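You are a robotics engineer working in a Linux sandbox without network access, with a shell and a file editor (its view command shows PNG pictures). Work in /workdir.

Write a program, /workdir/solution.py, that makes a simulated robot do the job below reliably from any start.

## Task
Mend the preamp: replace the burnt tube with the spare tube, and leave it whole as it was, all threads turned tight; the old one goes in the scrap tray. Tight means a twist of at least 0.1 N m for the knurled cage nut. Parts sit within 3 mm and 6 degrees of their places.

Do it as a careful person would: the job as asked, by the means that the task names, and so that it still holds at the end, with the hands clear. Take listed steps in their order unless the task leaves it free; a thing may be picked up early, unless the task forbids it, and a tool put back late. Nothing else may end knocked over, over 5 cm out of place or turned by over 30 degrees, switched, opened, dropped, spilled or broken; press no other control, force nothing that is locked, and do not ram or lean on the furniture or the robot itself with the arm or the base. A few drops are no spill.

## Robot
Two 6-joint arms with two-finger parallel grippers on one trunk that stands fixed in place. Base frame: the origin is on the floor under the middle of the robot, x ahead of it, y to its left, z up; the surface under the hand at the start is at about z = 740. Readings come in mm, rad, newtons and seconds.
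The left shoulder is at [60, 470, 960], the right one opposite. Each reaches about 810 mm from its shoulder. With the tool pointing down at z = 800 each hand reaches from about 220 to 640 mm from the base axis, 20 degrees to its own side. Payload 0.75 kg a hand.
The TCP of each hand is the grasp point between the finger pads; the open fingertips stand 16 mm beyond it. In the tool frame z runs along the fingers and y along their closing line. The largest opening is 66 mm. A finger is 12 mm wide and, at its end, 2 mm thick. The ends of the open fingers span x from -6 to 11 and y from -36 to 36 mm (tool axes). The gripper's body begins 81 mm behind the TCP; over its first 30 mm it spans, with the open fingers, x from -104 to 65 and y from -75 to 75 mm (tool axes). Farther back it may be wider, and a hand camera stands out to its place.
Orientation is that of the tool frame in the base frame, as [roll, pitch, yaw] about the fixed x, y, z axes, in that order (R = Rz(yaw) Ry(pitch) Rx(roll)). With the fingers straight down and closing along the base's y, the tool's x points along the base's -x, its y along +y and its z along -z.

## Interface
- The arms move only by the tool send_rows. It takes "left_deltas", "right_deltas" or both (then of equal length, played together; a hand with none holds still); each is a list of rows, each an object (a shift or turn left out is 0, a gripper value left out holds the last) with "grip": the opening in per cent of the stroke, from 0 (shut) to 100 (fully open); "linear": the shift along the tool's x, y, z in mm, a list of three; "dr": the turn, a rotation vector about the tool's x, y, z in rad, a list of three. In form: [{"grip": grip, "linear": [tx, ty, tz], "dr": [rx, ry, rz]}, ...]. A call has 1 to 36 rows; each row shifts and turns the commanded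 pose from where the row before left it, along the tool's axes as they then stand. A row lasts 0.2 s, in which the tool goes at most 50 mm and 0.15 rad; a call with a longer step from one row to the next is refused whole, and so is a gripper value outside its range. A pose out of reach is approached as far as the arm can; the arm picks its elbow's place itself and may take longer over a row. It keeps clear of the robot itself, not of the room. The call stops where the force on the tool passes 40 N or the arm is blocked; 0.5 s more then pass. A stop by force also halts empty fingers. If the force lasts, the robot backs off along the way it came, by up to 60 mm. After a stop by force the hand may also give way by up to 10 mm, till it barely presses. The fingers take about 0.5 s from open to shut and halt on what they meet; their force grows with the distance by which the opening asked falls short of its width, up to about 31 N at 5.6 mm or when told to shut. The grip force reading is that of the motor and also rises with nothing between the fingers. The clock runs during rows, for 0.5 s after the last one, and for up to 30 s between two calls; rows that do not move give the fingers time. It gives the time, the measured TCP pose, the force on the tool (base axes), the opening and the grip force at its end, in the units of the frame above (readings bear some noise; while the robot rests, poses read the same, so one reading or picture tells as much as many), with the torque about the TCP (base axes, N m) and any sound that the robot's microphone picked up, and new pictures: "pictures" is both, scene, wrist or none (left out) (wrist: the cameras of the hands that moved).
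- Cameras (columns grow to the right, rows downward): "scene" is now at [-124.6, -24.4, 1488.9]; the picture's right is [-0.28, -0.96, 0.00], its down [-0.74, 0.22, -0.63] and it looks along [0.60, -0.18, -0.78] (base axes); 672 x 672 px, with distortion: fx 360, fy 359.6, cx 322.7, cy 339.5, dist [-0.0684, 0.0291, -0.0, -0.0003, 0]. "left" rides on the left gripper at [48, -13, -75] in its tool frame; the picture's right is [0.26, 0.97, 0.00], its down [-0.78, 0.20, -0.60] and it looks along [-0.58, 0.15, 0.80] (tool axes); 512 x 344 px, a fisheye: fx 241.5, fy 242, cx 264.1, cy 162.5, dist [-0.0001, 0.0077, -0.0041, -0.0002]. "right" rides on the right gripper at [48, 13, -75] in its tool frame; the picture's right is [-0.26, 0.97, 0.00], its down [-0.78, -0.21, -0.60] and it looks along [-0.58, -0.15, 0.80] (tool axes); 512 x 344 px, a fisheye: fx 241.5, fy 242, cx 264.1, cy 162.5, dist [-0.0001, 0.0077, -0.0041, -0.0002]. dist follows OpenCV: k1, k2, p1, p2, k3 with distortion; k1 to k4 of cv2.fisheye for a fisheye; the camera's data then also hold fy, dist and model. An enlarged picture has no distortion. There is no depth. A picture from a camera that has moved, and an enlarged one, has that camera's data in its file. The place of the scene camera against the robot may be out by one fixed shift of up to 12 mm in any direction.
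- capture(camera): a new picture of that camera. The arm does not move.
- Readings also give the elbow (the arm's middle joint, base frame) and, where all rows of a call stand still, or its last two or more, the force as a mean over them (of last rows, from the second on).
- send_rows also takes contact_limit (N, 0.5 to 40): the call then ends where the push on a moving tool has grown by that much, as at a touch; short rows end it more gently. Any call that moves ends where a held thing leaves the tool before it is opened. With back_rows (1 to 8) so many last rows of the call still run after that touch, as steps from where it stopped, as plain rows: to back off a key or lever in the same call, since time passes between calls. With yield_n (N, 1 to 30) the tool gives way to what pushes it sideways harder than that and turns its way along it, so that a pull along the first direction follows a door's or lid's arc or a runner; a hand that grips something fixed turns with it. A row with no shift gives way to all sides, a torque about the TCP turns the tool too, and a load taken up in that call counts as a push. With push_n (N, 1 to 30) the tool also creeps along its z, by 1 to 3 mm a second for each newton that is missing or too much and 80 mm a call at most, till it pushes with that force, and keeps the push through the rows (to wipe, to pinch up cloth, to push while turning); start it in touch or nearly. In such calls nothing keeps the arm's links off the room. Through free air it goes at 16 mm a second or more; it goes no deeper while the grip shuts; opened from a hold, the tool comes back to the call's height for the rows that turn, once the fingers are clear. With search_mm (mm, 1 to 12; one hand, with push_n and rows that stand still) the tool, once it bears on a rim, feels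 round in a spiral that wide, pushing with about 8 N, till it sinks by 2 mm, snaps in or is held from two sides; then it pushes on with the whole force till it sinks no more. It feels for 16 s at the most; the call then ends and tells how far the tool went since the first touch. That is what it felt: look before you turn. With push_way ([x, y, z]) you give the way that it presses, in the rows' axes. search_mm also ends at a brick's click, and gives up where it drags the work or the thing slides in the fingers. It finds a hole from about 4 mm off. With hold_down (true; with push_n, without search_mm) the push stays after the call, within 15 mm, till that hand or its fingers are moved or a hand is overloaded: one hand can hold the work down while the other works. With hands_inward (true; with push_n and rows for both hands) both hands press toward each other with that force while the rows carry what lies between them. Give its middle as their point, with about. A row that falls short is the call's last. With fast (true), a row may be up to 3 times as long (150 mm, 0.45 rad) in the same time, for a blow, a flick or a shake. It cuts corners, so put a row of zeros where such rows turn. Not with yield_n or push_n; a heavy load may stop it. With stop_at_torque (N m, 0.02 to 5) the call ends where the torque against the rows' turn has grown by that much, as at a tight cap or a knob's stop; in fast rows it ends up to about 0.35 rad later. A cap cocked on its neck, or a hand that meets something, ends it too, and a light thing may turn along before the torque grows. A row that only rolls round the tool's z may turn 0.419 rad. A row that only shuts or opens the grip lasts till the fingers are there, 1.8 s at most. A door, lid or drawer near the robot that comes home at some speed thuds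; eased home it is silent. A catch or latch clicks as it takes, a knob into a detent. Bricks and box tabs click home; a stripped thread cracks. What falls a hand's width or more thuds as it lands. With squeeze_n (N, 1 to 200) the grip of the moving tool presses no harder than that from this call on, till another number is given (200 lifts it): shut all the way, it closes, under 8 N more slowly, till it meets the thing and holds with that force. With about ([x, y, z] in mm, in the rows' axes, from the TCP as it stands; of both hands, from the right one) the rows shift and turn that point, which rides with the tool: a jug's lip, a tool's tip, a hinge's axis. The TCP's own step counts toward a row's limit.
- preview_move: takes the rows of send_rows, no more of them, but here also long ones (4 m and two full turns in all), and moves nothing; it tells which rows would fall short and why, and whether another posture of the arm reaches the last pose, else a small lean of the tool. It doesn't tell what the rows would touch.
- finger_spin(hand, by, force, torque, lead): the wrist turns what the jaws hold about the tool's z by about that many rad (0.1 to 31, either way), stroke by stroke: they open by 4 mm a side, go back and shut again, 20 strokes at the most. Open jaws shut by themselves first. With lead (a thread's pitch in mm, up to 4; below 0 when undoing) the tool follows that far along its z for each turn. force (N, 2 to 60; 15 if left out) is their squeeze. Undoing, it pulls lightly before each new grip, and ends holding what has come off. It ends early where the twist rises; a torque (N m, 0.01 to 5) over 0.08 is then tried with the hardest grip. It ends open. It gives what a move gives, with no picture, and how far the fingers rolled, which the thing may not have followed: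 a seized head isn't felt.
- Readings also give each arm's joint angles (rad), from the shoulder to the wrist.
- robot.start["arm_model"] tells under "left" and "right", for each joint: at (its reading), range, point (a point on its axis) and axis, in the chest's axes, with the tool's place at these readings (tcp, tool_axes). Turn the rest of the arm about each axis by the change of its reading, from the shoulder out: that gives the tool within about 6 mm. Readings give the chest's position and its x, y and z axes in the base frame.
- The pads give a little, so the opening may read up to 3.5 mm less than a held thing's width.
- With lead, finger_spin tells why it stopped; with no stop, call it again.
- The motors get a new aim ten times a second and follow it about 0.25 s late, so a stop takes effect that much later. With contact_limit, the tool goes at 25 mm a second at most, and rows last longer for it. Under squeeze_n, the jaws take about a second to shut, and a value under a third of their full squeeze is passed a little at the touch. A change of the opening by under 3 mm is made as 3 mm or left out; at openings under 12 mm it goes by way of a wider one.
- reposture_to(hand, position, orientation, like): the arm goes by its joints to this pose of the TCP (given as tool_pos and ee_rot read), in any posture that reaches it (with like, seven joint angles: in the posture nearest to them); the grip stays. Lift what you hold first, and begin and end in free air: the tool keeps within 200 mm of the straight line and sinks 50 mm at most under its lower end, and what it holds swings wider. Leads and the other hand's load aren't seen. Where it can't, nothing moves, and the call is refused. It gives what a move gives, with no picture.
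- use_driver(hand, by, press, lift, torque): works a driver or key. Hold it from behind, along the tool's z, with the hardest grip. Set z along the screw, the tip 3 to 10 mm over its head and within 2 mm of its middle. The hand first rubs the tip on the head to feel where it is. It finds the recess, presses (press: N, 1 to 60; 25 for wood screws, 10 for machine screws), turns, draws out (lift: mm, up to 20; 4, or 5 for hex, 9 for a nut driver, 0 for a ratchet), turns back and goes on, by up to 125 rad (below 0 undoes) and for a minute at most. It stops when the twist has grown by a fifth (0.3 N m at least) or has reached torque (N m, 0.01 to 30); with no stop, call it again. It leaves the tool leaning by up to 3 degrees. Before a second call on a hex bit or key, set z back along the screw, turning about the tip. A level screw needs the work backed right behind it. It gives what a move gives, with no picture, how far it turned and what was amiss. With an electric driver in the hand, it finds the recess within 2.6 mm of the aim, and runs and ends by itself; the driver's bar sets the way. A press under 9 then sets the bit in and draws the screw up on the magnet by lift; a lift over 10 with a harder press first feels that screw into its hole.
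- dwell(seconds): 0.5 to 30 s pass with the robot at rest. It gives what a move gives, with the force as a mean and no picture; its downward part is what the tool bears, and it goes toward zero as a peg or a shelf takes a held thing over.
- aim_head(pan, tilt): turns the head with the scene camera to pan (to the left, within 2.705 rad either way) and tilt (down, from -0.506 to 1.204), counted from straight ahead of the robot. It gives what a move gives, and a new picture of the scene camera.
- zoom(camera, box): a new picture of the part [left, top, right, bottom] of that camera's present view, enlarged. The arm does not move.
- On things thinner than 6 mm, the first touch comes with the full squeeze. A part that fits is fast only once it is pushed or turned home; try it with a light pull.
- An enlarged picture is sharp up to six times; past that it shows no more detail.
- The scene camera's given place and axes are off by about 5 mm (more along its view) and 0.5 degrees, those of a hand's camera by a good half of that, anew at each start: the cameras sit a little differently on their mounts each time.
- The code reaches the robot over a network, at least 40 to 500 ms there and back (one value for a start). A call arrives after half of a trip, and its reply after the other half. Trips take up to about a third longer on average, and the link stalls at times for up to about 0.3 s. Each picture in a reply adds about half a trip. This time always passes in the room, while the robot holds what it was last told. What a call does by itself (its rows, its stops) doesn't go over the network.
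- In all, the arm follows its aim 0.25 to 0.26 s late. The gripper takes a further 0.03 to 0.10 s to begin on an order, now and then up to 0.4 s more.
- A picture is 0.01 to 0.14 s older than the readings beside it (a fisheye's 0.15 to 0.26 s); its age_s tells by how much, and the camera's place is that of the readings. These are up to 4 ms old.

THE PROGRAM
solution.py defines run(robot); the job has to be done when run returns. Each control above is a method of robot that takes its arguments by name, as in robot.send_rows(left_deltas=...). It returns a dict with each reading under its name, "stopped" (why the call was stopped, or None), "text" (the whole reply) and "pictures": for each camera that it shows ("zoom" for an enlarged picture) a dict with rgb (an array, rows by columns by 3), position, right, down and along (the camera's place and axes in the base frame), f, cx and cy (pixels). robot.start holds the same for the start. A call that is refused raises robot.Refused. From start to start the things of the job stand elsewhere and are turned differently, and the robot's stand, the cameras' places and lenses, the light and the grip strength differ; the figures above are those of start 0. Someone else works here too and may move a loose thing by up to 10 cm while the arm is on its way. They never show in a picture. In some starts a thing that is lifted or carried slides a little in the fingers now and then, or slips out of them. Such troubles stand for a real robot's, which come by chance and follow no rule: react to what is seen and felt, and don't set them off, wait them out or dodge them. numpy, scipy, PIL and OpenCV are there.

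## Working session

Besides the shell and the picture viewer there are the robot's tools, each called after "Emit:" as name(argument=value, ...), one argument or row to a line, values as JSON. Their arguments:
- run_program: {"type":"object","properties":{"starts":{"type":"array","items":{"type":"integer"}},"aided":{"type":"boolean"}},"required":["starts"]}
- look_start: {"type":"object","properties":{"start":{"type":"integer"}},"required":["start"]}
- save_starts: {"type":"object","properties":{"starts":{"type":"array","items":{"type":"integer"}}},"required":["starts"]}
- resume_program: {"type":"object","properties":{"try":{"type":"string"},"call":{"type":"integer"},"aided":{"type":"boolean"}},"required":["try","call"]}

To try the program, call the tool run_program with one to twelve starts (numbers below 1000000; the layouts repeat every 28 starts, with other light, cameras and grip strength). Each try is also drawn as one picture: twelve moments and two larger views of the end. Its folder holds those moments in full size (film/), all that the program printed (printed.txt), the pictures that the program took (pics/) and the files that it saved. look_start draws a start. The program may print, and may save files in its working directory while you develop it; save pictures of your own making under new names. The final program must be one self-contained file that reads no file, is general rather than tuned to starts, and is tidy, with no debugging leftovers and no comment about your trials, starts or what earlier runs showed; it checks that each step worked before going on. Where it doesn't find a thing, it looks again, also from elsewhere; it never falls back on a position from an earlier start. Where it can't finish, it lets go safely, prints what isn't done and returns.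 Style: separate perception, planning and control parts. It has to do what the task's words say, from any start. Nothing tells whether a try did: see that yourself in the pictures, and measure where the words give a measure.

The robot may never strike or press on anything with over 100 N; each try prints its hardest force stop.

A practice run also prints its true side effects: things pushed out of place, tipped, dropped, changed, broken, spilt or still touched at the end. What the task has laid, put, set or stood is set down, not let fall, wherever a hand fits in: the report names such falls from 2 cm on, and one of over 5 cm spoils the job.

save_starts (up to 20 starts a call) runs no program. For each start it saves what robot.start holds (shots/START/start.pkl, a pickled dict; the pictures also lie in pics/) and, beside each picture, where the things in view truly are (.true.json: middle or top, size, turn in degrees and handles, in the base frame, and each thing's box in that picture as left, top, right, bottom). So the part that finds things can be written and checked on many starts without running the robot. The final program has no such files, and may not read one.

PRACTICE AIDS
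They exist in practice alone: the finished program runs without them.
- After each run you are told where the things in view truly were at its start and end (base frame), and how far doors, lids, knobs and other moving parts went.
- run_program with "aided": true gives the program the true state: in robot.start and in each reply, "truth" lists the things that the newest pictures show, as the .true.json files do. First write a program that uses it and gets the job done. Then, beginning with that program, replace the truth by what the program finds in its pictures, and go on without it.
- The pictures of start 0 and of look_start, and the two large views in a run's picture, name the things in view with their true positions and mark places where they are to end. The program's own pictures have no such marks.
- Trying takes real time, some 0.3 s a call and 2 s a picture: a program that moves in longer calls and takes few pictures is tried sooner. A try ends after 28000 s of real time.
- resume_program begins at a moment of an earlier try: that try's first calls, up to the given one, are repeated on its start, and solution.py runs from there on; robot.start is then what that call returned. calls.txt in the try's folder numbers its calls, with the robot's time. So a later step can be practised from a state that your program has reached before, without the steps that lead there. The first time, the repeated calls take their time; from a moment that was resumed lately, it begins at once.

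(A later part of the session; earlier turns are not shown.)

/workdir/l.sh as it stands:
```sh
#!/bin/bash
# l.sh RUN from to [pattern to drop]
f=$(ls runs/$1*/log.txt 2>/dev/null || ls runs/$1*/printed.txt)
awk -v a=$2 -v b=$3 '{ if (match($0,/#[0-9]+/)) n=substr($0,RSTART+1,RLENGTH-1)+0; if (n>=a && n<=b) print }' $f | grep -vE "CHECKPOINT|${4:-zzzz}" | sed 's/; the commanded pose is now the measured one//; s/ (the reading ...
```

```bash
cd /workdir; W=170 ./l.sh 048_start209 58 135 "fit#|settle|glide" | head -40; echo; for r in runs/04[678]_*; do echo -n "${r#runs/} "; awk '/===== remove (left|right) nut/{f=1;n=0} f&&/clasp/{n++; if(n<=2){match($0,/yaw [^ ]+/); y=substr($0,RSTART+4,RLENGTH-4); sub(/.*\//,"",y); match($0,/sq [0-9.]+/); printf "%s y%s ", substr($0,RSTART,RLENGTH), y}} f&&/ roll /&&n==1&&!d[NR]{ if($0~/roll 5/){match($0,/open [0-9.]+/); printf "(%s) ",substr($0,RSTART,RLENGTH)}} /===== remove cage/{f=0}' $r/log.txt | sed 's/open //g' | cut -c1-150; echo; done
```

```text
 #58 t89 find_preamp True [458.38 114.62 740. ] yaw 2.77 offset [3.61 9.3 0. ] fix [-5.9 2.6 6.1] [-0.2 -0.4 0. ]
===== remove right nut
 #60 t98 go left [461. 29. 949.] miss [0.4 2.4 3.8] [ 0.1 -0.2 0. ] q [ 0.87 0.82 0.68 -0.04 1.41 -2.8 ]
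 #67 t104 clasp open 18.7 sq 28.1 [right nut: est-true [ 0.3 -0.5 -1. ] tilt 0.0/0 yaw 2.7/147.0 true [459.0, 18.0, 882.0]]
 #68 t108 roll 5.60 -> 2.78 open 18.4 T 0.01 pos [461.24 27.45 893.97]
 #71 t114 roll -5.58 -> -2.79 open 29.3 T -0.05 pos [460.57 28.3 921.25]
 #77 t120 clasp open 18.7 sq 28.6 [right nut: est-true [ 0.2 -0.5 -1.1] tilt 0.0/0 yaw 2.7/113.0 true [459.0, 18.0, 883.0]]
 #78 t124 roll 5.60 -> 2.79 open 18.4 T 0.06 pos [461.01 27.86 894.9 ]
 #81 t130 roll -5.59 -> -2.80 open 29.3 T -0.02 pos [462.92 26.3 923.68]
 #87 t136 clasp open 18.6 sq 28.9 [right nut: est-true [ 0.3 -0.6 -0.2] tilt 0.0/0 yaw 2.7/77.0 true [459.0, 18.0, 883.0]]
 #88 t140 roll 5.61 -> 2.79 open 18.3 T -0.02 pos [461.14 28.03 896.09]
 #91 t146 roll -5.60 -> -2.79 open 29.3 T 0.01 pos [462.42 26.42 928.88]
 #102 t157 clasp open 18.7 sq 29.5 [right nut: est-true [ 0.4 -0.5 -0.3] tilt 0.0/0 yaw 2.6/41.0 true [459.0, 18.0, 884.0]]
 #103 t161 roll 5.60 -> 2.78 open 18.5 T -0.03 pos [461.06 27.81 893.84]
 #106 t167 roll -5.58 -> -2.80 open 28.5 T -0.02 pos [461.2 25.63 922.32]
 #117 t178 clasp open 18.7 sq 29.0 [right nut: est-true [ 0.3 -0.5 -0.4] tilt 0.0/0 yaw 2.6/5.0 true [459.0, 18.0, 885.0]]
 #118 t182 roll 5.61 -> 2.79 open 18.3 T -0.03 pos [460.89 27.94 897.3 ]
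 #121 t188 roll -5.60 -> -2.79 open 29.1 T -0.01 pos [462.28 25. 933.58]
 #126 t193 clasp open 18.5 sq 29.1 [right nut: est-true [ 0.2 -0.5 -0.6] tilt 0.0/0 yaw 2.6/-31.0 true [459.0, 18.0, 886.0]]
 #127 t197 roll 5.60 -> 2.79 open 18.1 T -0.06 pos [461.02 27.53 891.8 ]
 #130 t203 roll -5.59 -> -2.79 open 29.1 T -0.07 pos [461.05 26.49 923.44]

046_start112 sq 33.2 y-90.0 (18.8) sq 32.4 y-129.0 sq 33.2 y-90.0 (18.8) sq 33.3 y-131.0 

046_start113 sq 24.4 y-90.0 (19.1) sq 23.9 y-131.0 sq 24.0 y-90.0 (18.3) sq 24.3 y-132.0 

046_start114 sq 26.4 y-90.0 (18.1) sq 26.3 y-117.0 sq 25.8 y-90.0 (18.1) sq 25.7 y-128.0 

046_start115 sq 32.9 y-90.0 (18.4) sq 32.7 y-115.0 sq 33.2 y-90.0 (18.2) sq 33.1 y171.0 

046_start120 sq 33.3 y-90.0 (18.3) sq 33.2 y-139.0 sq 32.7 y-90.0 (18.3) sq 33.1 y-128.0 

046_start121 sq 33.3 y-90.0 (18.2) sq 32.4 y-140.0 sq 33.9 y-91.0 (18.2) sq 32.5 y-129.0 

046_start88 sq 31.2 y-90.0 (18.8) sq 30.8 y-128.0 sq 30.0 y-90.0 (18.5) sq 31.1 y-132.0 

046_start93 sq 29.7 y-90.0 (18.0) sq 30.1 y-140.0 sq 30.2 y-90.0 (18.2) sq 30.7 y-127.0 

046_start94 sq 29.5 y-90.0 (18.8) sq 28.9 y-130.0 sq 28.9 y-91.0 (18.2) sq 29.0 y-134.0 

046_start95 sq 33.0 y-90.0 (18.7) sq 33.1 y-129.0 sq 33.2 y-91.0 (18.7) sq 32.9 y-133.0 

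046_start96 sq 27.0 y-90.0 (18.0) sq 26.9 y-137.0 sq 27.2 y-90.0 (18.4) sq 26.6 y-126.0 

046_start97 sq 22.7 y-90.0 (18.4) sq 23.0 y-139.0 sq 23.1 y-90.0 (18.4) sq 23.2 y-127.0 sq 23.2 y123.0 sq 22.6 y113.0 

047_start116 sq 33.1 y-90.0 (18.8) sq 32.8 y-130.0 sq 32.9 y-91.0 (18.0) sq 32.8 y-137.0 

047_start117 sq 33.2 y-90.0 (18.7) sq 33.2 y-129.0 sq 33.1 y-91.0 (18.2) sq 33.2 y-129.0 

047_start118 sq 32.5 y-90.0 (18.0) sq 32.8 y-126.0 sq 32.9 y-90.0 (18.1) sq 32.7 y-136.0 

047_start119 sq 32.5 y-90.0 (18.7) sq 32.8 y-128.0 sq 32.9 y-91.0 (18.6) sq 33.0 y-135.0 

047_start122 sq 31.0 y-90.0 (18.8) sq 31.1 y-130.0 sq 30.6 y-91.0 (18.1) sq 30.9 y-134.0 

047_start123 sq 33.2 y-90.0 (18.8) sq 32.8 y-130.0 sq 33.1 y-91.0 (18.7) sq 33.2 y-132.0 

047_start124 sq 32.7 y-90.0 (18.2) sq 32.6 y-151.0 sq 33.0 y-90.0 (18.4) sq 33.3 y-128.0 

047_start125 sq 32.8 y-90.0 (18.2) sq 32.8 y169.0 sq 32.6 y-90.0 (18.0) sq 33.4 y-126.0 

047_start140 sq 29.8 y-90.0 (18.7) sq 29.8 y-129.0 sq 30.2 y-91.0 (18.9) sq 30.0 y-133.0 

047_start141 sq 33.6 y-90.0 (18.7) sq 33.4 y-130.0 sq 33.1 y-90.0 (18.4) sq 32.7 y-131.0 

047_start142 sq 28.8 y-90.0 (18.4) sq 28.4 y-118.0 sq 27.5 y-90.0 (18.4) sq 28.2 y-129.0 

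047_start143 sq 32.9 y-90.0 (18.0) sq 32.5 y-116.0 sq 33.5 y-90.0 (18.0) sq 33.0 y-125.0 

048_start146 sq 22.1 y-90.0 (18.3) sq 21.8 y-128.0 sq 21.9 y-91.0 (18.3) sq 22.3 y-137.0 

048_start149 sq 25.8 y-90.0 (18.3) sq 25.9 y-139.0 sq 26.4 y-90.0 (18.2) sq 25.9 y-128.0 

048_start152 sq 22.3 y-90.0 (18.3) sq 21.7 y-138.0 sq 22.3 y-90.0 (18.6) sq 22.2 y-128.0 

048_start153 sq 27.5 y-90.0 (18.4) sq 28.1 y-139.0 sq 27.9 y-90.0 (18.2) sq 27.9 y-128.0 

048_start170 sq 33.2 y-90.0 (18.2) sq 32.9 y-118.0 sq 32.9 y-90.0 (17.8) sq 32.6 y-129.0 

048_start171 sq 24.2 y-90.0 (18.5) sq 23.6 y-115.0 sq 23.7 y-90.0 (18.5) sq 23.8 y-128.0 

048_start181 sq 32.8 y-90.0 (18.1) sq 33.3 y-139.0 sq 32.7 y-91.0 (18.2) sq 33.1 y-126.0 

048_start209 sq 28.5 y-90.0 (0.0) sq 28.1 y147.0 (18.4) sq 28.6 y113.0 sq 29.1 y-88.0 (18.1) sq 29.1 y-127.0 
```

```bash
cd /workdir && ls && wc -l src/*.py && cat build.sh
```

```text
__pycache__
build.sh
bundle.py
c.sh
cams1.pkl
cams2.pkl
collect.py
dev.py
devrun.py
e1.py
e2.py
ed.py
f.py
fallset.py
final.py
inject.py
l.sh
lib0.py
mem.log
mont.py
o.txt
p1.py
p2.py
p3.py
p4.py
p5.py
p6.py
p7.py
p8.py
pics
runs
shots
solution.py
src
src_v1
src_v2
src_v3
src_v4
src_v5
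src_v6
src_v7
start0
t1.py
t10.py
t11.py
t12.py
t13.py
t14.py
t15.py
t16.py
t17.py
t18.py
t19.py
t2.py
t20.py
t21.py
t22.py
t23.py
t24.py
t25.py
t26.py
t27.py
t28.py
t29.py
t3.py
t30.py
t31.py
t32.py
t33.py
t34.py
t35.py
t36.py
t37.py
t38.py
t39.py
t4.py
t40.py
t41.py
t42.py
t43.py
t44.py
t45.py
t46.py
t47.py
t48.py
t49.py
t5.py
t50.py
t51.py
t52.py
t53.py
t6.py
t7.py
t8.py
t9.py
   117 src/a_geom.py
   387 src/ba_vision.py
   249 src/bb_parts.py
   169 src/bc_find.py
   126 src/bd_fallen.py
   160 src/c_kin.py
   292 src/cc_plan.py
   356 src/d_hand.py
   257 src/e_bench.py
   500 src/f_job.py
   139 src/g_job.py
  2752 total
#!/bin/bash
cd /workdir; cat src/*.py > final.py; python -m pyflakes final.py 2>/dev/null; python -c "import ast;ast.parse(open('final.py').read())"; wc final.py
```

```bash
cd /workdir && cat src/g_job.py src/f_job.py
```

```text
# ======================================================================
# Control: the job, step by step
# ======================================================================

TRIES_PER_STEP = 12


class Job(Worker):
    """Picks each step from where the parts are, so that it can go on after any setback."""

    def __init__(self, robot):
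        super().__init__(robot)
        self.uncalibrated, self.burnt = list(self.hands), None

    def steps_left(self):
        """What remains to be done, in its order: each step's name, its method and that method's arguments."""
        bench, steps = self.bench, []
        if self.uncalibrated:
            steps.append(("find the things on the bench", self.orient))
        steps += [(f"find where the {part.name} fell", self.find, part) for part in bench.movable if part.fallen]
        in_the_way = [part for part in (*bench.nuts, bench.cage, bench.bar)
                      if part.askew or not bench.spare.seated and (part.bearer is not None or not part.known)]
        in_the_way.sort(key=lambda part: part.askew and part.middle[2] < TABLE + 85)
        steps += [(f"take the {part.name} off", self.remove, part) for part in in_the_way]
        if self.burnt is None or self.burnt.bearer is not bench.tray:
            steps.append(("lay the burnt tube in the scrap tray", self.scrap))
        for part in (bench.spare, bench.bar, bench.cage):
            if steps or not part.seated:
                steps.append((f"fit the {part.name}", self.fit, part))
        opened = bool(steps)
        return steps + [(f"screw the {nut.name} tight", self.fasten, nut)
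                        for nut in bench.nuts[::-1] if opened or not nut.seated]

    def orient(self):
        bench = self.bench
        self.find_preamp()
        bench.find_leaflet()
        bench.survey()
        bench.preamp.doubt = 0.2
        while self.uncalibrated:
            self.calibrate(self.uncalibrated[0])
            self.uncalibrated.pop(0)
        for thing in (bench.spare, bench.tray):
            if thing.place is None:
                self.find(thing)

    def remove(self, part):
        if not part.known:
            return self.find(part)
        if isinstance(part, Nut) and part.bearer is self.bench.preamp and not part.askew:
            self.unscrew(part)
        self.bench.survey()
        places = self.parking(part)
        self.set_down(self.fetch(part, places, self.hands), places)

    def scrap(self):
        bench = self.bench
        if self.burnt is None:
            self.withdraw()
            self.burnt = bench.burnt_tube()
            if self.burnt is None:
                raise Setback("the burnt tube cannot be told from the others")
            self.burnt.see_as_burnt()
            bench.spare.seat = self.burnt.seat
        self.find(bench.tray)
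        if self.burnt.place is None:
            self.find(self.burnt)
        places = tray_places(bench.tray)
        self.set_down(self.fetch(self.burnt, places, self.hands), places, bench.tray)
        if not self.look_in_tray(self.burnt):
            self.burnt.lose(fallen=True)
            raise Setback("the burnt tube does not show in the tray")

    def fit(self, part):
        self.find(part)
        places = likenesses(part, self.bench.preamp.frame @ part.seat, part.rise, fitting=True)
        self.seat(self.fetch(part, places, self.hands), places)

    def fasten(self, nut):
        if nut.bearer is self.bench.preamp and nut.place[2, 3] > NUT_FOOT + THREAD - 0.2:
            self.unscrew(nut)
        if nut.wrong_way_up:
            self.find(nut)
            self.turn_over(nut)
        if nut.bearer is not self.bench.preamp:
            self.find(nut)
            places = self.parking(nut)
            self.screw_on(self.fetch(nut, Options(places.frames, places.costs, fitting=True), [self.hand_for(nut)]))
        self.tighten(nut)

    def recover(self):
        """After a setback: lets go of what is not being carried, clears the view and looks at the preamp afresh."""
        bench = self.bench
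        for hand in self.hands:
            if not hand.held and hand.squeeze > 5:
                hand.relax(grip_row(hand.opening + 11), {})
        if bench.cage.fallen and bench.over_seat(bench.cage):
            bench.cage.bearer, bench.cage.place, bench.cage.askew = bench.preamp, shifted(bench.cage.seat, 8 * Z), True
        self.find_preamp()
        bench.preamp.doubt = 3.0

    def work(self):
        failures, shaken = [], False
        while self.steps_left():
            name, step, *arguments = self.steps_left()[0]
            if failures.count(name) == TRIES_PER_STEP:
                return
            try:
                if shaken:
                    self.recover()
                shaken = False
                step(*arguments)
            except Setback as setback:
                print(f"Setback while trying to {name}: {setback}.")
                failures.append(name)
                shaken = True

    def leave(self):
        """Sets down whatever is still held and takes the hands away."""
        for hand in self.hands:
            try:
                if hand.held:
                    self.set_down(hand, self.parking(hand.held))
                elif hand.squeeze > 5:
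                    hand.relax(grip_row(hand.opening + 11), {})
                if not self.at_home(hand):
                    self.go(hand, self.home_of(hand))
            except Setback as setback:
                print(f"The {hand.side} hand is not clear: {setback}.")


def run(robot):
    job = Job(robot)
    job.work()
    job.leave()
    left = [name for name, *_ in job.steps_left()]
    print("Not done: " + "; ".join(left) + "." if left else "The preamp is mended.")


# ======================================================================
# Control: the moves that the job is made of
# ======================================================================

WRIST_END, NUT_IN_HAND, AWKWARD = 2.8, np.array([0.7, 0, 11.0]), 3.5


class Worker:
    def __init__(self, robot):
        self.link = Link(robot)
        self.hands = [Hand(self.link, side) for side in ("left", "right")]
        self.bench = Bench(self.link, self.hands)

    # ---- getting about

    @staticmethod
    def home_of(hand):
        return upright((250, 550 * hand.sign, 1080), 0)

    def at_home(self, hand):
        return norm(hand.miss(self.home_of(hand))[:3]) < 40

    def travel(self, hand, goal):
        """Takes the hand to goal round all known things, the other hand having gone out of its way."""
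        for other in self.hands:
            if other is not hand and not self.at_home(other):
                self.go(other, self.home_of(other))
        self.go(hand, goal)

    def go(self, hand, goal):
        obstacles, pace = self.bench.obstacles(), 26.0 if hand.held else 40.0
        for _ in range(3):
            if hand.follow(plan_route(hand, goal, obstacles, pace)):
                return
            if self.link.reply["stopped"]:
                break
        raise Setback(f"the {hand.side} arm was stopped on its way: {self.link.reply['stopped']}")

    def withdraw(self):
        for hand in self.hands:
            if not self.at_home(hand):
                self.go(hand, self.home_of(hand))

    # ---- finding things

    def find_preamp(self):
        self.withdraw()
        for pan, tilt in ((0.25, 0.95), (0.0, 0.85), (0.4, 1.05), (-0.3, 1.0)):
            self.link.call("aim_head", pan=pan, tilt=tilt)
            if self.bench.find_preamp():
                return
        raise Setback("the preamp was not found")

    def calibrate(self, hand):
        """Measures the hand's camera against its fingers, and the arm against the preamp."""
        bench = self.bench
        for station in mount_poses(hand, bench.free, bench.obstacles())[:4]:
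            self.travel(hand, station)
            if hand.find_mount():
                break
        else:
            raise Setback(f"the {hand.side} camera does not see its fingers")
        sightings = 0
        for back, height, yaw in ((40, 270, 0), (40, 240, -60), (80, 290, -30), (60, 260, 40)):
            self.travel(hand, upright(carry(bench.preamp.frame, (-back, 60 * hand.sign, height)), yaw * DEG * hand.sign))
            sightings += bench.bearings(hand)
            if sightings == 2:
                return
        raise Setback(f"the {hand.side} camera does not see the preamp")

    def look_from_above(self, point):
        """Takes a free hand to where its camera sees round a point; gives that hand, or None."""
        station = lookout([hand for hand in self.hands if not hand.held], point, self.bench.obstacles())
        if station:
            station[0].grip(STROKE)
            self.travel(*station)
        return station and station[0]

    def look_round(self, part, point):
        """Looks for a fallen part round a point, from one side after another; tells whether it was found."""
        bench, point = self.bench, np.r_[point[:2], TABLE + 50]
        self.withdraw()
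        sightings = [bench.sighting(bench.scene_view(point + lattice((-120, 120), (-130, 130), (-50, 90), 300)), part, bench.arms())]
        for offset in ((20, 0, 0), (-80, 0, 0), (60, 80, 0), (60, -80, 0)):
            hand = self.look_from_above(point + offset)
            if hand:
                view = hand.view()
                slack = 1.5 if norm(point - bench.preamp.middle) < 250 and bench.bearings(hand, view) else 5.0
                sightings.insert(0, bench.sighting(view, part, [hand.fingers(3)], slack))
                if len(sightings) > 2 and isinstance(part, Nut) and bench.find_fallen(part, sightings, point, 0.4):
                    sightings[0] = bench.sighting(hand.close_view(part.corners, 2.5), part, [hand.fingers(3)], slack)
                if len(sightings) > 2 and bench.find_fallen(part, sightings, point):
                    return True
        return False

    def look_in_tray(self, tube):
        """Looks into the tray from one side and then another; tells whether the tube lies in it."""
        for offset in (0, -70):
            hand = self.look_from_above(self.bench.tray.middle + X * offset)
            if hand and self.bench.find_in_tray(hand, tube):
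                return True
        return False

    def find_fallen(self, part):
        """Looks for a part where it fell; a nut or the bar, which may lie on its side, also where its colour shows."""
        bench, point = self.bench, part.last[:3, 3]
        if part in bench.tubes and bench.tray.known and norm(point - bench.tray.middle) < 200 and self.look_in_tray(part):
            part.fallen = False
            return
        if (part.topples or bench.over_seat(part)) and self.look_round(part, point):
            return
        if part.topples:
            self.withdraw()
            if any(self.look_round(part, hint) for hint in bench.hints(part)):
                return
        if part.known:
            part.lose()
        part.fallen = False

    def find(self, thing):
        """Makes sure of a thing's place: by the scene camera, else by the hands' cameras from several sides."""
        bench = self.bench
        if thing.fallen:
            self.find_fallen(thing)
        bench.survey()
        if thing.place is None and not all(map(self.at_home, self.hands)):
            self.withdraw()
            bench.survey()
        near = bench.preamp.middle * Y if thing.last is None else thing.last[:3, 3]
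        points = lattice((200, 560), (-260, 580), TABLE, 210)
        for point in sorted(points, key=lambda point: norm((point - near)[:2]))[:8]:
            hand = None if thing.known else self.look_from_above(point)
            if hand:
                bench.scan(hand, thing, point)
        if not thing.known:
            thing.fallen = thing.tumbled
            raise Setback(f"the {thing.name} was not found")

    def sight(self, hand, thing):
        """Looks at a thing from where the hand is, before it comes nearer."""
        bench = self.bench
        if bench.preamp in (thing, thing.bearer) and not thing.askew:
            if not bench.bearings(hand):
                raise Setback("the preamp is not where it was")
        elif not (bench.locate_askew if thing.askew else bench.locate)(hand, thing):
            thing.lose(fallen=thing.askew)
            raise Setback(f"the {thing.name} is not where it was")

    def look(self, hand):
        """Measures the held thing against the fingers and the hand against the preamp."""
        self.bench.measure_hold(hand)
        self.sight(hand, self.bench.preamp)

    # ---- taking and putting

    def reach(self, hand, thing, grasp):
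        """Brings the open fingers round a thing, looking as they come."""
        hand.grip(thing.opening)
        self.travel(hand, shifted(thing.frame @ grasp, Z * 55))
        self.sight(hand, thing)
        self.close_in(hand, thing, grasp)

    def close_in(self, hand, thing, grasp):
        for _ in range(2):
            hand.glide(shifted(thing.frame @ grasp, Z * 27), pace=10)
            self.sight(hand, thing)
            hand.glide(thing.frame @ grasp, pace=5)
            if hand.miss(thing.frame @ grasp)[2] > -5.5:
                hand.settle(thing.frame @ grasp, across=0.9, height=1.2, tilt=0.02, tries=3)
                return
            thing.doubt = self.bench.preamp.doubt = 3.0
        raise Setback(f"the fingers do not get round the {thing.name}")

    def clasp(self, hand, thing):
        hand.relax(grip_row(0), squeeze_n=thing.squeeze)
        self.check_grip(hand, thing)

    @staticmethod
    def check_grip(hand, thing):
        if abs(hand.opening - thing.width) > 3.5:
            if thing.askew or thing.bearer is None:
                thing.lose(fallen=thing.askew or bool(thing.topples))
            raise Setback(f"the {thing.name} is not between the fingers")

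    @staticmethod
    def comes_free(hand, forces):
        """Pulls upwards with these forces in turn; where the thing stays, the hand goes back to where it was."""
        start = hand.frame
        for force in forces:
            for _ in range(3):
                rise = hand.press(force * Z)
                if hand.position[2] > start[2, 3] + 11:
                    return True
                if rise < 1.5:
                    break
        hand.glide(start, pace=4)
        return False

    def take(self, thing, plan):
        hand, preamp = plan.hand, self.bench.preamp
        rise, plugged = thing.rise if thing.bearer else 45.0, isinstance(thing, Tube) and thing.bearer is preamp
        self.reach(hand, thing, plan.turn @ plan.grasp)
        start = clear = thing.frame @ plan.turn @ plan.grasp
        if isinstance(thing, Cage) and thing.askew:
            clear = shifted(preamp.frame @ thing.seat, Z * (thing.place - thing.seat)[2, 3]) @ plan.grasp
        self.clasp(hand, thing)
        offset = (inv(hand.frame) @ start)[:3, 3] * [1, 0, 1]
        if plugged and not self.comes_free(hand, (4, 7, 10, 14, 18)):
            raise Setback("the tube does not come out of its socket")
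        hand.held, thing.bearer, thing.place = thing, hand, pose(offset) @ inv(plan.grasp)
        thing.doubt, thing.seated, thing.askew = 3.0 if thing.askew else 1.5, False, False
        hand.glide(shifted(start, Z * 12), shifted(clear, Z * rise), pace=8)
        self.bench.measure_hold(hand)

    def parking(self, thing):
        bench = self.bench
        places = parking_places(thing, bench.free, bench.obstacles(thing, bench.trunk), bench.preamp.middle)
        return places + tilted(thing, places, thing.topples if thing.askew or thing.bearer in self.hands else ())

    def best_for(self, hand, places):
        """The best of the places for the held thing as it is held, or None."""
        return places.best(hand, inv(hand.held.place), hand.held.opening, self.bench.obstacles())[1]

    def fetch(self, thing, goals, hands):
        """Takes a thing up in a grip that suits one of the goals, by way of a handier spot on the table if need be."""
        if thing.bearer in self.hands:
            if thing.bearer in hands and self.best_for(thing.bearer, goals) is not None:
                return thing.bearer
            self.set_down(thing.bearer, self.parking(thing))
            self.find(thing)
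        obstacles = self.bench.obstacles(thing)
        plan = plan_carry(hands, thing, goals, obstacles)
        if plan is None or plan.cost > AWKWARD and thing.bearer is None:
            places = relay_places(hands, thing, self.parking(thing), goals, obstacles)
            relay = plan_carry(self.hands, thing, places, obstacles)
            if relay and (plan is None or relay.cost < 1.5 * plan.cost):
                self.take(thing, relay)
                self.set_down(relay.hand, places)
                plan = plan_carry(hands, thing, goals, obstacles)
        if plan is None:
            raise Setback(f"no hand can carry the {thing.name}")
        self.take(thing, plan)
        return plan.hand

    def release(self, hand, bearer):
        thing, hand.held = hand.held, None
        thing.hand_to(bearer)
        hand.relax(grip_row(thing.opening), {})
        hand.glide(shifted(hand.frame, 40 * (-hand.frame[:3, 2] if thing.on_edge else Z)), pace=12)

    def set_down(self, hand, places, vessel=None):
        """Sets the held thing down at the best of the places, on the table or in a vessel, and lets go once it bears."""
        thing = hand.held
        for lift in (0, 5, 11):
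            goal = self.best_for(hand, Options(shifted(places.frames, Z * lift), places.costs))
            if goal is not None:
                break
        else:
            raise Setback(f"there is no place for the {thing.name}")
        self.travel(hand, shifted(goal @ inv(thing.place), Z * 45))
        self.bench.measure_hold(hand)
        if vessel:
            place = inv(vessel.frame) @ goal
            self.sight(hand, vessel)
            goal = vessel.frame @ place
            hand.glide(shifted(goal @ inv(thing.place), Z * 35), pace=8)
        tool = goal @ inv(thing.place)
        hand.glide(shifted(tool, Z * 9), pace=8)
        hand.glide(shifted(tool, -Z * (2 + lift / 2)), pace=3, push=-Z * (thing.weight + 0.7), rest=1)
        if hand.miss(tool)[2] < -8:
            raise Setback(f"something is in the way of the {thing.name}")
        self.release(hand, vessel)
        if thing.topples and thing.frame[2, 2] < np.cos(12 * DEG):
            thing.lose(fallen=True)
        elif not vessel:
            thing.lay(thing.spot)
            thing.doubt = 3.0

    def seat(self, hand, places):
        """Lowers the held part into its seat on the preamp and presses it home."""
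        part, preamp, goal = hand.held, self.bench.preamp, self.best_for(hand, places)
        if goal is None:
            raise Setback(f"the {part.name} cannot be put in as it is held")
        place = inv(preamp.frame) @ goal

        def tool(height, aside=0 * Z):
            return shifted(preamp.frame @ place, Z * height + aside) @ inv(part.place)

        def amiss():
            return carry(part.frame, Z * part.lead) - carry(preamp.frame @ place, Z * part.lead)

        self.travel(hand, tool(part.rise))
        self.look(hand)
        if isinstance(part, Cage):
            hand.settle(tool(part.rise), across=1.0, height=3, tilt=0.012, tries=3)
        for _ in range(4):
            hand.glide(tool(part.entry + 6), pace=7)
            self.look(hand)
            hand.settle(tool(part.entry + 4), carry(part.place, Z * part.lead), across=0.5, height=2, tilt=0.008, tries=5)
            self.link.sounds, part.doubt = "", 2.0
            hand.glide(tool(part.entry - 8), pace=2.5, rest=1)
            if amiss()[2] > part.entry - 5:
                hand.feel_in()
            if amiss()[2] < part.entry - 4:
                hand.glide(tool(0, amiss() * [1, 1, 0]), pace=2.5, rest=1)
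                if self.press_home(hand, place) or self.swing_in(hand, place) and self.press_home(hand, place):
                    break
        else:
            raise Setback(f"the {part.name} does not go home")
        self.release(hand, preamp)
        part.place, preamp.doubt = place, 1.5
        self.check_seat(hand, part)

    def press_home(self, hand, place):
        """Presses the held part down; a tube is home when it snaps in, any other part when it is seen to be down."""
        part = hand.held
        for force in part.presses:
            if "snap" not in self.link.sounds:
                hand.press(-force * Z)
        hand.relax({})
        if isinstance(part, Tube):
            return "snap" in self.link.sounds
        self.look(hand)
        amiss = twist_between(self.bench.preamp.frame @ place, part.frame)
        return amiss[2] < 4 and norm(amiss[3:]) < 0.04

    def swing_in(self, hand, place):
        """Where only one end of the held part is on its post, swings the other end across its own; tells whether it was so."""
        part, seat = hand.held, self.bench.preamp.frame @ place
        holes = [(0, side * POST_Y, part.lead) for side in (-1, 1)]
        low, high = sorted(carry(part.frame, holes), key=lambda hole: hole[2])
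        if isinstance(part, Tube) or high[2] - low[2] < 0.6 * part.entry:
            return False
        start, askew = hand.frame, twist_between(seat, part.frame)[5]
        hand.glide(*(twist_pose(np.r_[0, 0, -sink, 0, 0, swing - askew], low) @ start
                     for sink, swing in ((1, 0), (2, -0.025), (3, 0.025), (4, 0))), pace=1.2, push=-2 * Z)
        hand.glide(shifted(hand.frame, Z * (seat[2, 3] - part.frame[2, 3])), pace=2.5, rest=1)
        return True

    def check_seat(self, hand, part):
        amiss = self.bench.measure_seat(hand, part)
        part.seated = amiss is None or (max(norm(amiss[:2]), amiss[2]) < 4 and norm(amiss[3:]) < 0.05)
        if not part.seated:
            part.put(twist_pose(amiss, part.middle) @ part.frame)
            part.askew = True
            raise Setback(f"the {part.name} does not sit in its place")

    # ---- the nuts

    def over_post(self, hand, nut, height, wrist, point=NUT_IN_HAND):
        """The tool with this point of it on the nut's post and its last joint at wrist, as upright as its reach allows."""
        goal = carry(self.bench.preamp.frame, (*nut.seat[:2, 3], height))
        tool = upright(goal, 0)
        for _ in range(4):
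            tool = hand.within_reach(shifted(tool, goal - carry(tool, point)))
            tool = tool @ flat(0 * Z, hand.sign * hand.model.postures(tool[None])[0, 5] - wrist)
        return shifted(tool, goal - carry(tool, point))

    def hand_for(self, nut):
        spot = carry(self.bench.preamp.frame, nut.seat[:3, 3])
        return min(self.hands, key=lambda hand: norm(spot - hand.kinematics.shoulder))

    def grip_on_post(self, hand, nut, wrist):
        """The tool round a nut on its post, with the fingertips clear of the cage however it leans."""
        lean = norm(self.over_post(hand, nut, NUT_FOOT, wrist)[:2, 2])
        return self.over_post(hand, nut, NUT_FOOT + max(6 + 0.45 * (nut.place[2, 3] - NUT_FOOT), 5.6 + 14 * lean), wrist)

    def regrip(self, hand, nut, wrist):
        """Shuts the fingers on a nut on its post with the last joint at wrist, coming from afar or from the last stroke.

        The wrist turns back above the nut, where the open fingers cannot catch in the cage.
        """
        grip = self.grip_on_post(hand, nut, wrist)
        if norm(hand.miss(grip)[:3]) > 15:
            self.reach(hand, nut, inv(nut.frame) @ grip)
        else:
            hand.relax(grip_row(nut.opening))
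            hand.glide(shifted(hand.frame, Z * 27), pace=8)
            hand.roll(wrist - hand.wrist)
            self.bench.preamp.doubt = 1.5
            self.close_in(hand, nut, inv(nut.frame) @ grip)
        hand.settle(self.grip_on_post(hand, nut, wrist), NUT_IN_HAND, across=0.8, height=1.4, tilt=0.03)
        self.clasp(hand, nut)

    @staticmethod
    def count_turn(nut, angle):
        nut.place[2, 3] = np.clip(nut.place[2, 3] + PITCH * angle / (2 * np.pi), NUT_FOOT, NUT_FOOT + THREAD)

    def unscrew(self, nut):
        """Turns a nut off its post and lifts it clear."""
        hand, nut.seated = self.hand_for(nut), False
        for _ in range(12):
            self.regrip(hand, nut, -WRIST_END)
            start, grasp = hand.wrist, inv(nut.frame) @ hand.frame
            hand.roll(WRIST_END - start)
            self.check_grip(hand, nut)
            self.count_turn(nut, hand.wrist - start)
            if nut.place[2, 3] > NUT_FOOT + THREAD - 0.2 and self.comes_free(hand, (3, 4, 5.5)):
                break
        else:
            raise Setback(f"the {nut.name} does not come off")
        hand.held, nut.bearer, nut.place = nut, hand, inv(upright(Z * grasp[2, 3], 0))
        nut.doubt = 2.0
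        hand.glide(shifted(hand.frame, Z * 25), pace=10)
        self.bench.measure_hold(hand)

    @staticmethod
    def held_true(nut):
        """Tells whether a held nut can be turned about its own axis, with the fingertips clear of the cage."""
        foot = nut.place[:3, 3]
        return 13.0 < foot[2] < 21 and abs(foot[0] - NUT_IN_HAND[0]) < 2.8 and -nut.place[2, 2] > np.cos(0.14)

    def screw_on(self, hand):
        """Sets the held nut on its post and turns it till its thread holds against a pull."""
        nut = hand.held

        def tool(foot):
            return self.over_post(hand, nut, foot, WRIST_END, carry(nut.place, 0 * Z))

        self.travel(hand, tool(POST_TOP + 28))
        self.look(hand)
        for push in (5, 6.5, 8, 8):
            hand.glide(tool(POST_TOP + 6), pace=7)
            self.look(hand)
            if nut.wrong_way_up or not self.held_true(nut):
                break
            hand.settle(tool(POST_TOP + 3), carry(nut.place, 0 * Z), across=0.4, height=1.5, tilt=0.02)
            hand.glide(tool(NUT_FOOT + THREAD - 2), pace=2, rest=1)
            start = hand.position
            hand.press(-push * Z)
            if hand.miss(tool(NUT_FOOT + THREAD))[2] < 5.5:
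                nut.misses += 1
                for _ in range(3):
                    if hand.wrist > 1 - WRIST_END and norm((hand.position - start)[:2]) < 5:
                        hand.roll(-WRIST_END - hand.wrist, pace=0.25, push=-push * Z, stop_at_torque=0.2)
            if not self.comes_free(hand, (3, 4.5)):
                hand.held, nut.bearer, nut.place = None, self.bench.preamp, shifted(nut.seat, Z * (THREAD - 0.9))
                nut.misses = 0
                return
            hand.roll(WRIST_END - hand.wrist)
            self.bench.preamp.doubt = 2.0
        self.set_down(hand, self.parking(nut))
        raise Setback(f"the thread of the {nut.name} does not take")

    def turn_over(self, nut):
        """Lays a nut on its side, and from there on its other face."""
        places = turning_places(self.hands, nut, self.parking(nut), self.bench.obstacles(nut))
        self.set_down(self.fetch(nut, places, self.hands), places)
        top = nut.last[:3, 2]
        self.find(nut)
        if nut.askew:
            nut.put(nut.frame @ nut.turned(Y * np.pi * (nut.frame[:3, 2] @ top > 0)))
            places = self.parking(nut)
            self.set_down(self.fetch(nut, places, self.hands), places)
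        nut.misses = 0

    def tighten(self, nut):
        """Runs a nut down in strokes; the last bit goes in small steps."""
        hand = self.hand_for(nut)
        for _ in range(12):
            self.regrip(hand, nut, WRIST_END)
            start = hand.wrist
            run = min(2 * np.pi * (nut.place[2, 3] - NUT_FOOT) / PITCH - 2.0, start + WRIST_END)
            if run > 0.3:
                hand.roll(-run, pace=0.35, stop_at_torque=0.08)
            tight = self.wind_up(hand, nut)
            self.count_turn(nut, hand.wrist - start)
            if tight and self.stays_tight(hand, nut):
                break
        else:
            nut.place, nut.misses = shifted(nut.seat, Z * THREAD), 3
            raise Setback(f"the {nut.name} does not come tight")
        hand.relax(grip_row(nut.opening), {})
        hand.glide(shifted(hand.frame, Z * 40), pace=12)
        nut.place, self.bench.preamp.doubt = nut.seat.copy(), 1.5
        amiss = self.bench.measure_seat(hand, nut)
        nut.seated = amiss is None or amiss[2] < 2.2
        if not nut.seated:
            nut.place = shifted(nut.seat, Z * THREAD)
            raise Setback(f"the {nut.name} has jammed on its thread")

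    def stays_tight(self, hand, nut):
        """Tells whether a fresh grip meets the twist of a tight nut again."""
        self.regrip(hand, nut, min(hand.wrist + 1.2, WRIST_END))
        twists = []
        while len(twists) < 5 and max(twists, default=0) < 0.24:
            twists.append(hand.wind(-0.15))
        return twists[-1] >= 0.24 or np.median(twists[-3:]) > 0.16

    def wind_up(self, hand, nut):
        """Turns on in small steps to the end of the stroke; tells whether the twist has risen to that of a tight nut."""
        twists = [0.0, 0.0]
        while hand.wrist > 0.2 - WRIST_END and len(twists) < 32:
            self.check_grip(hand, nut)
            twists.append(hand.wind(-0.2))
            if min(twists[-3:]) > 0.12 or min(twists[-2:]) > 0.17:
                return True
        return False
```

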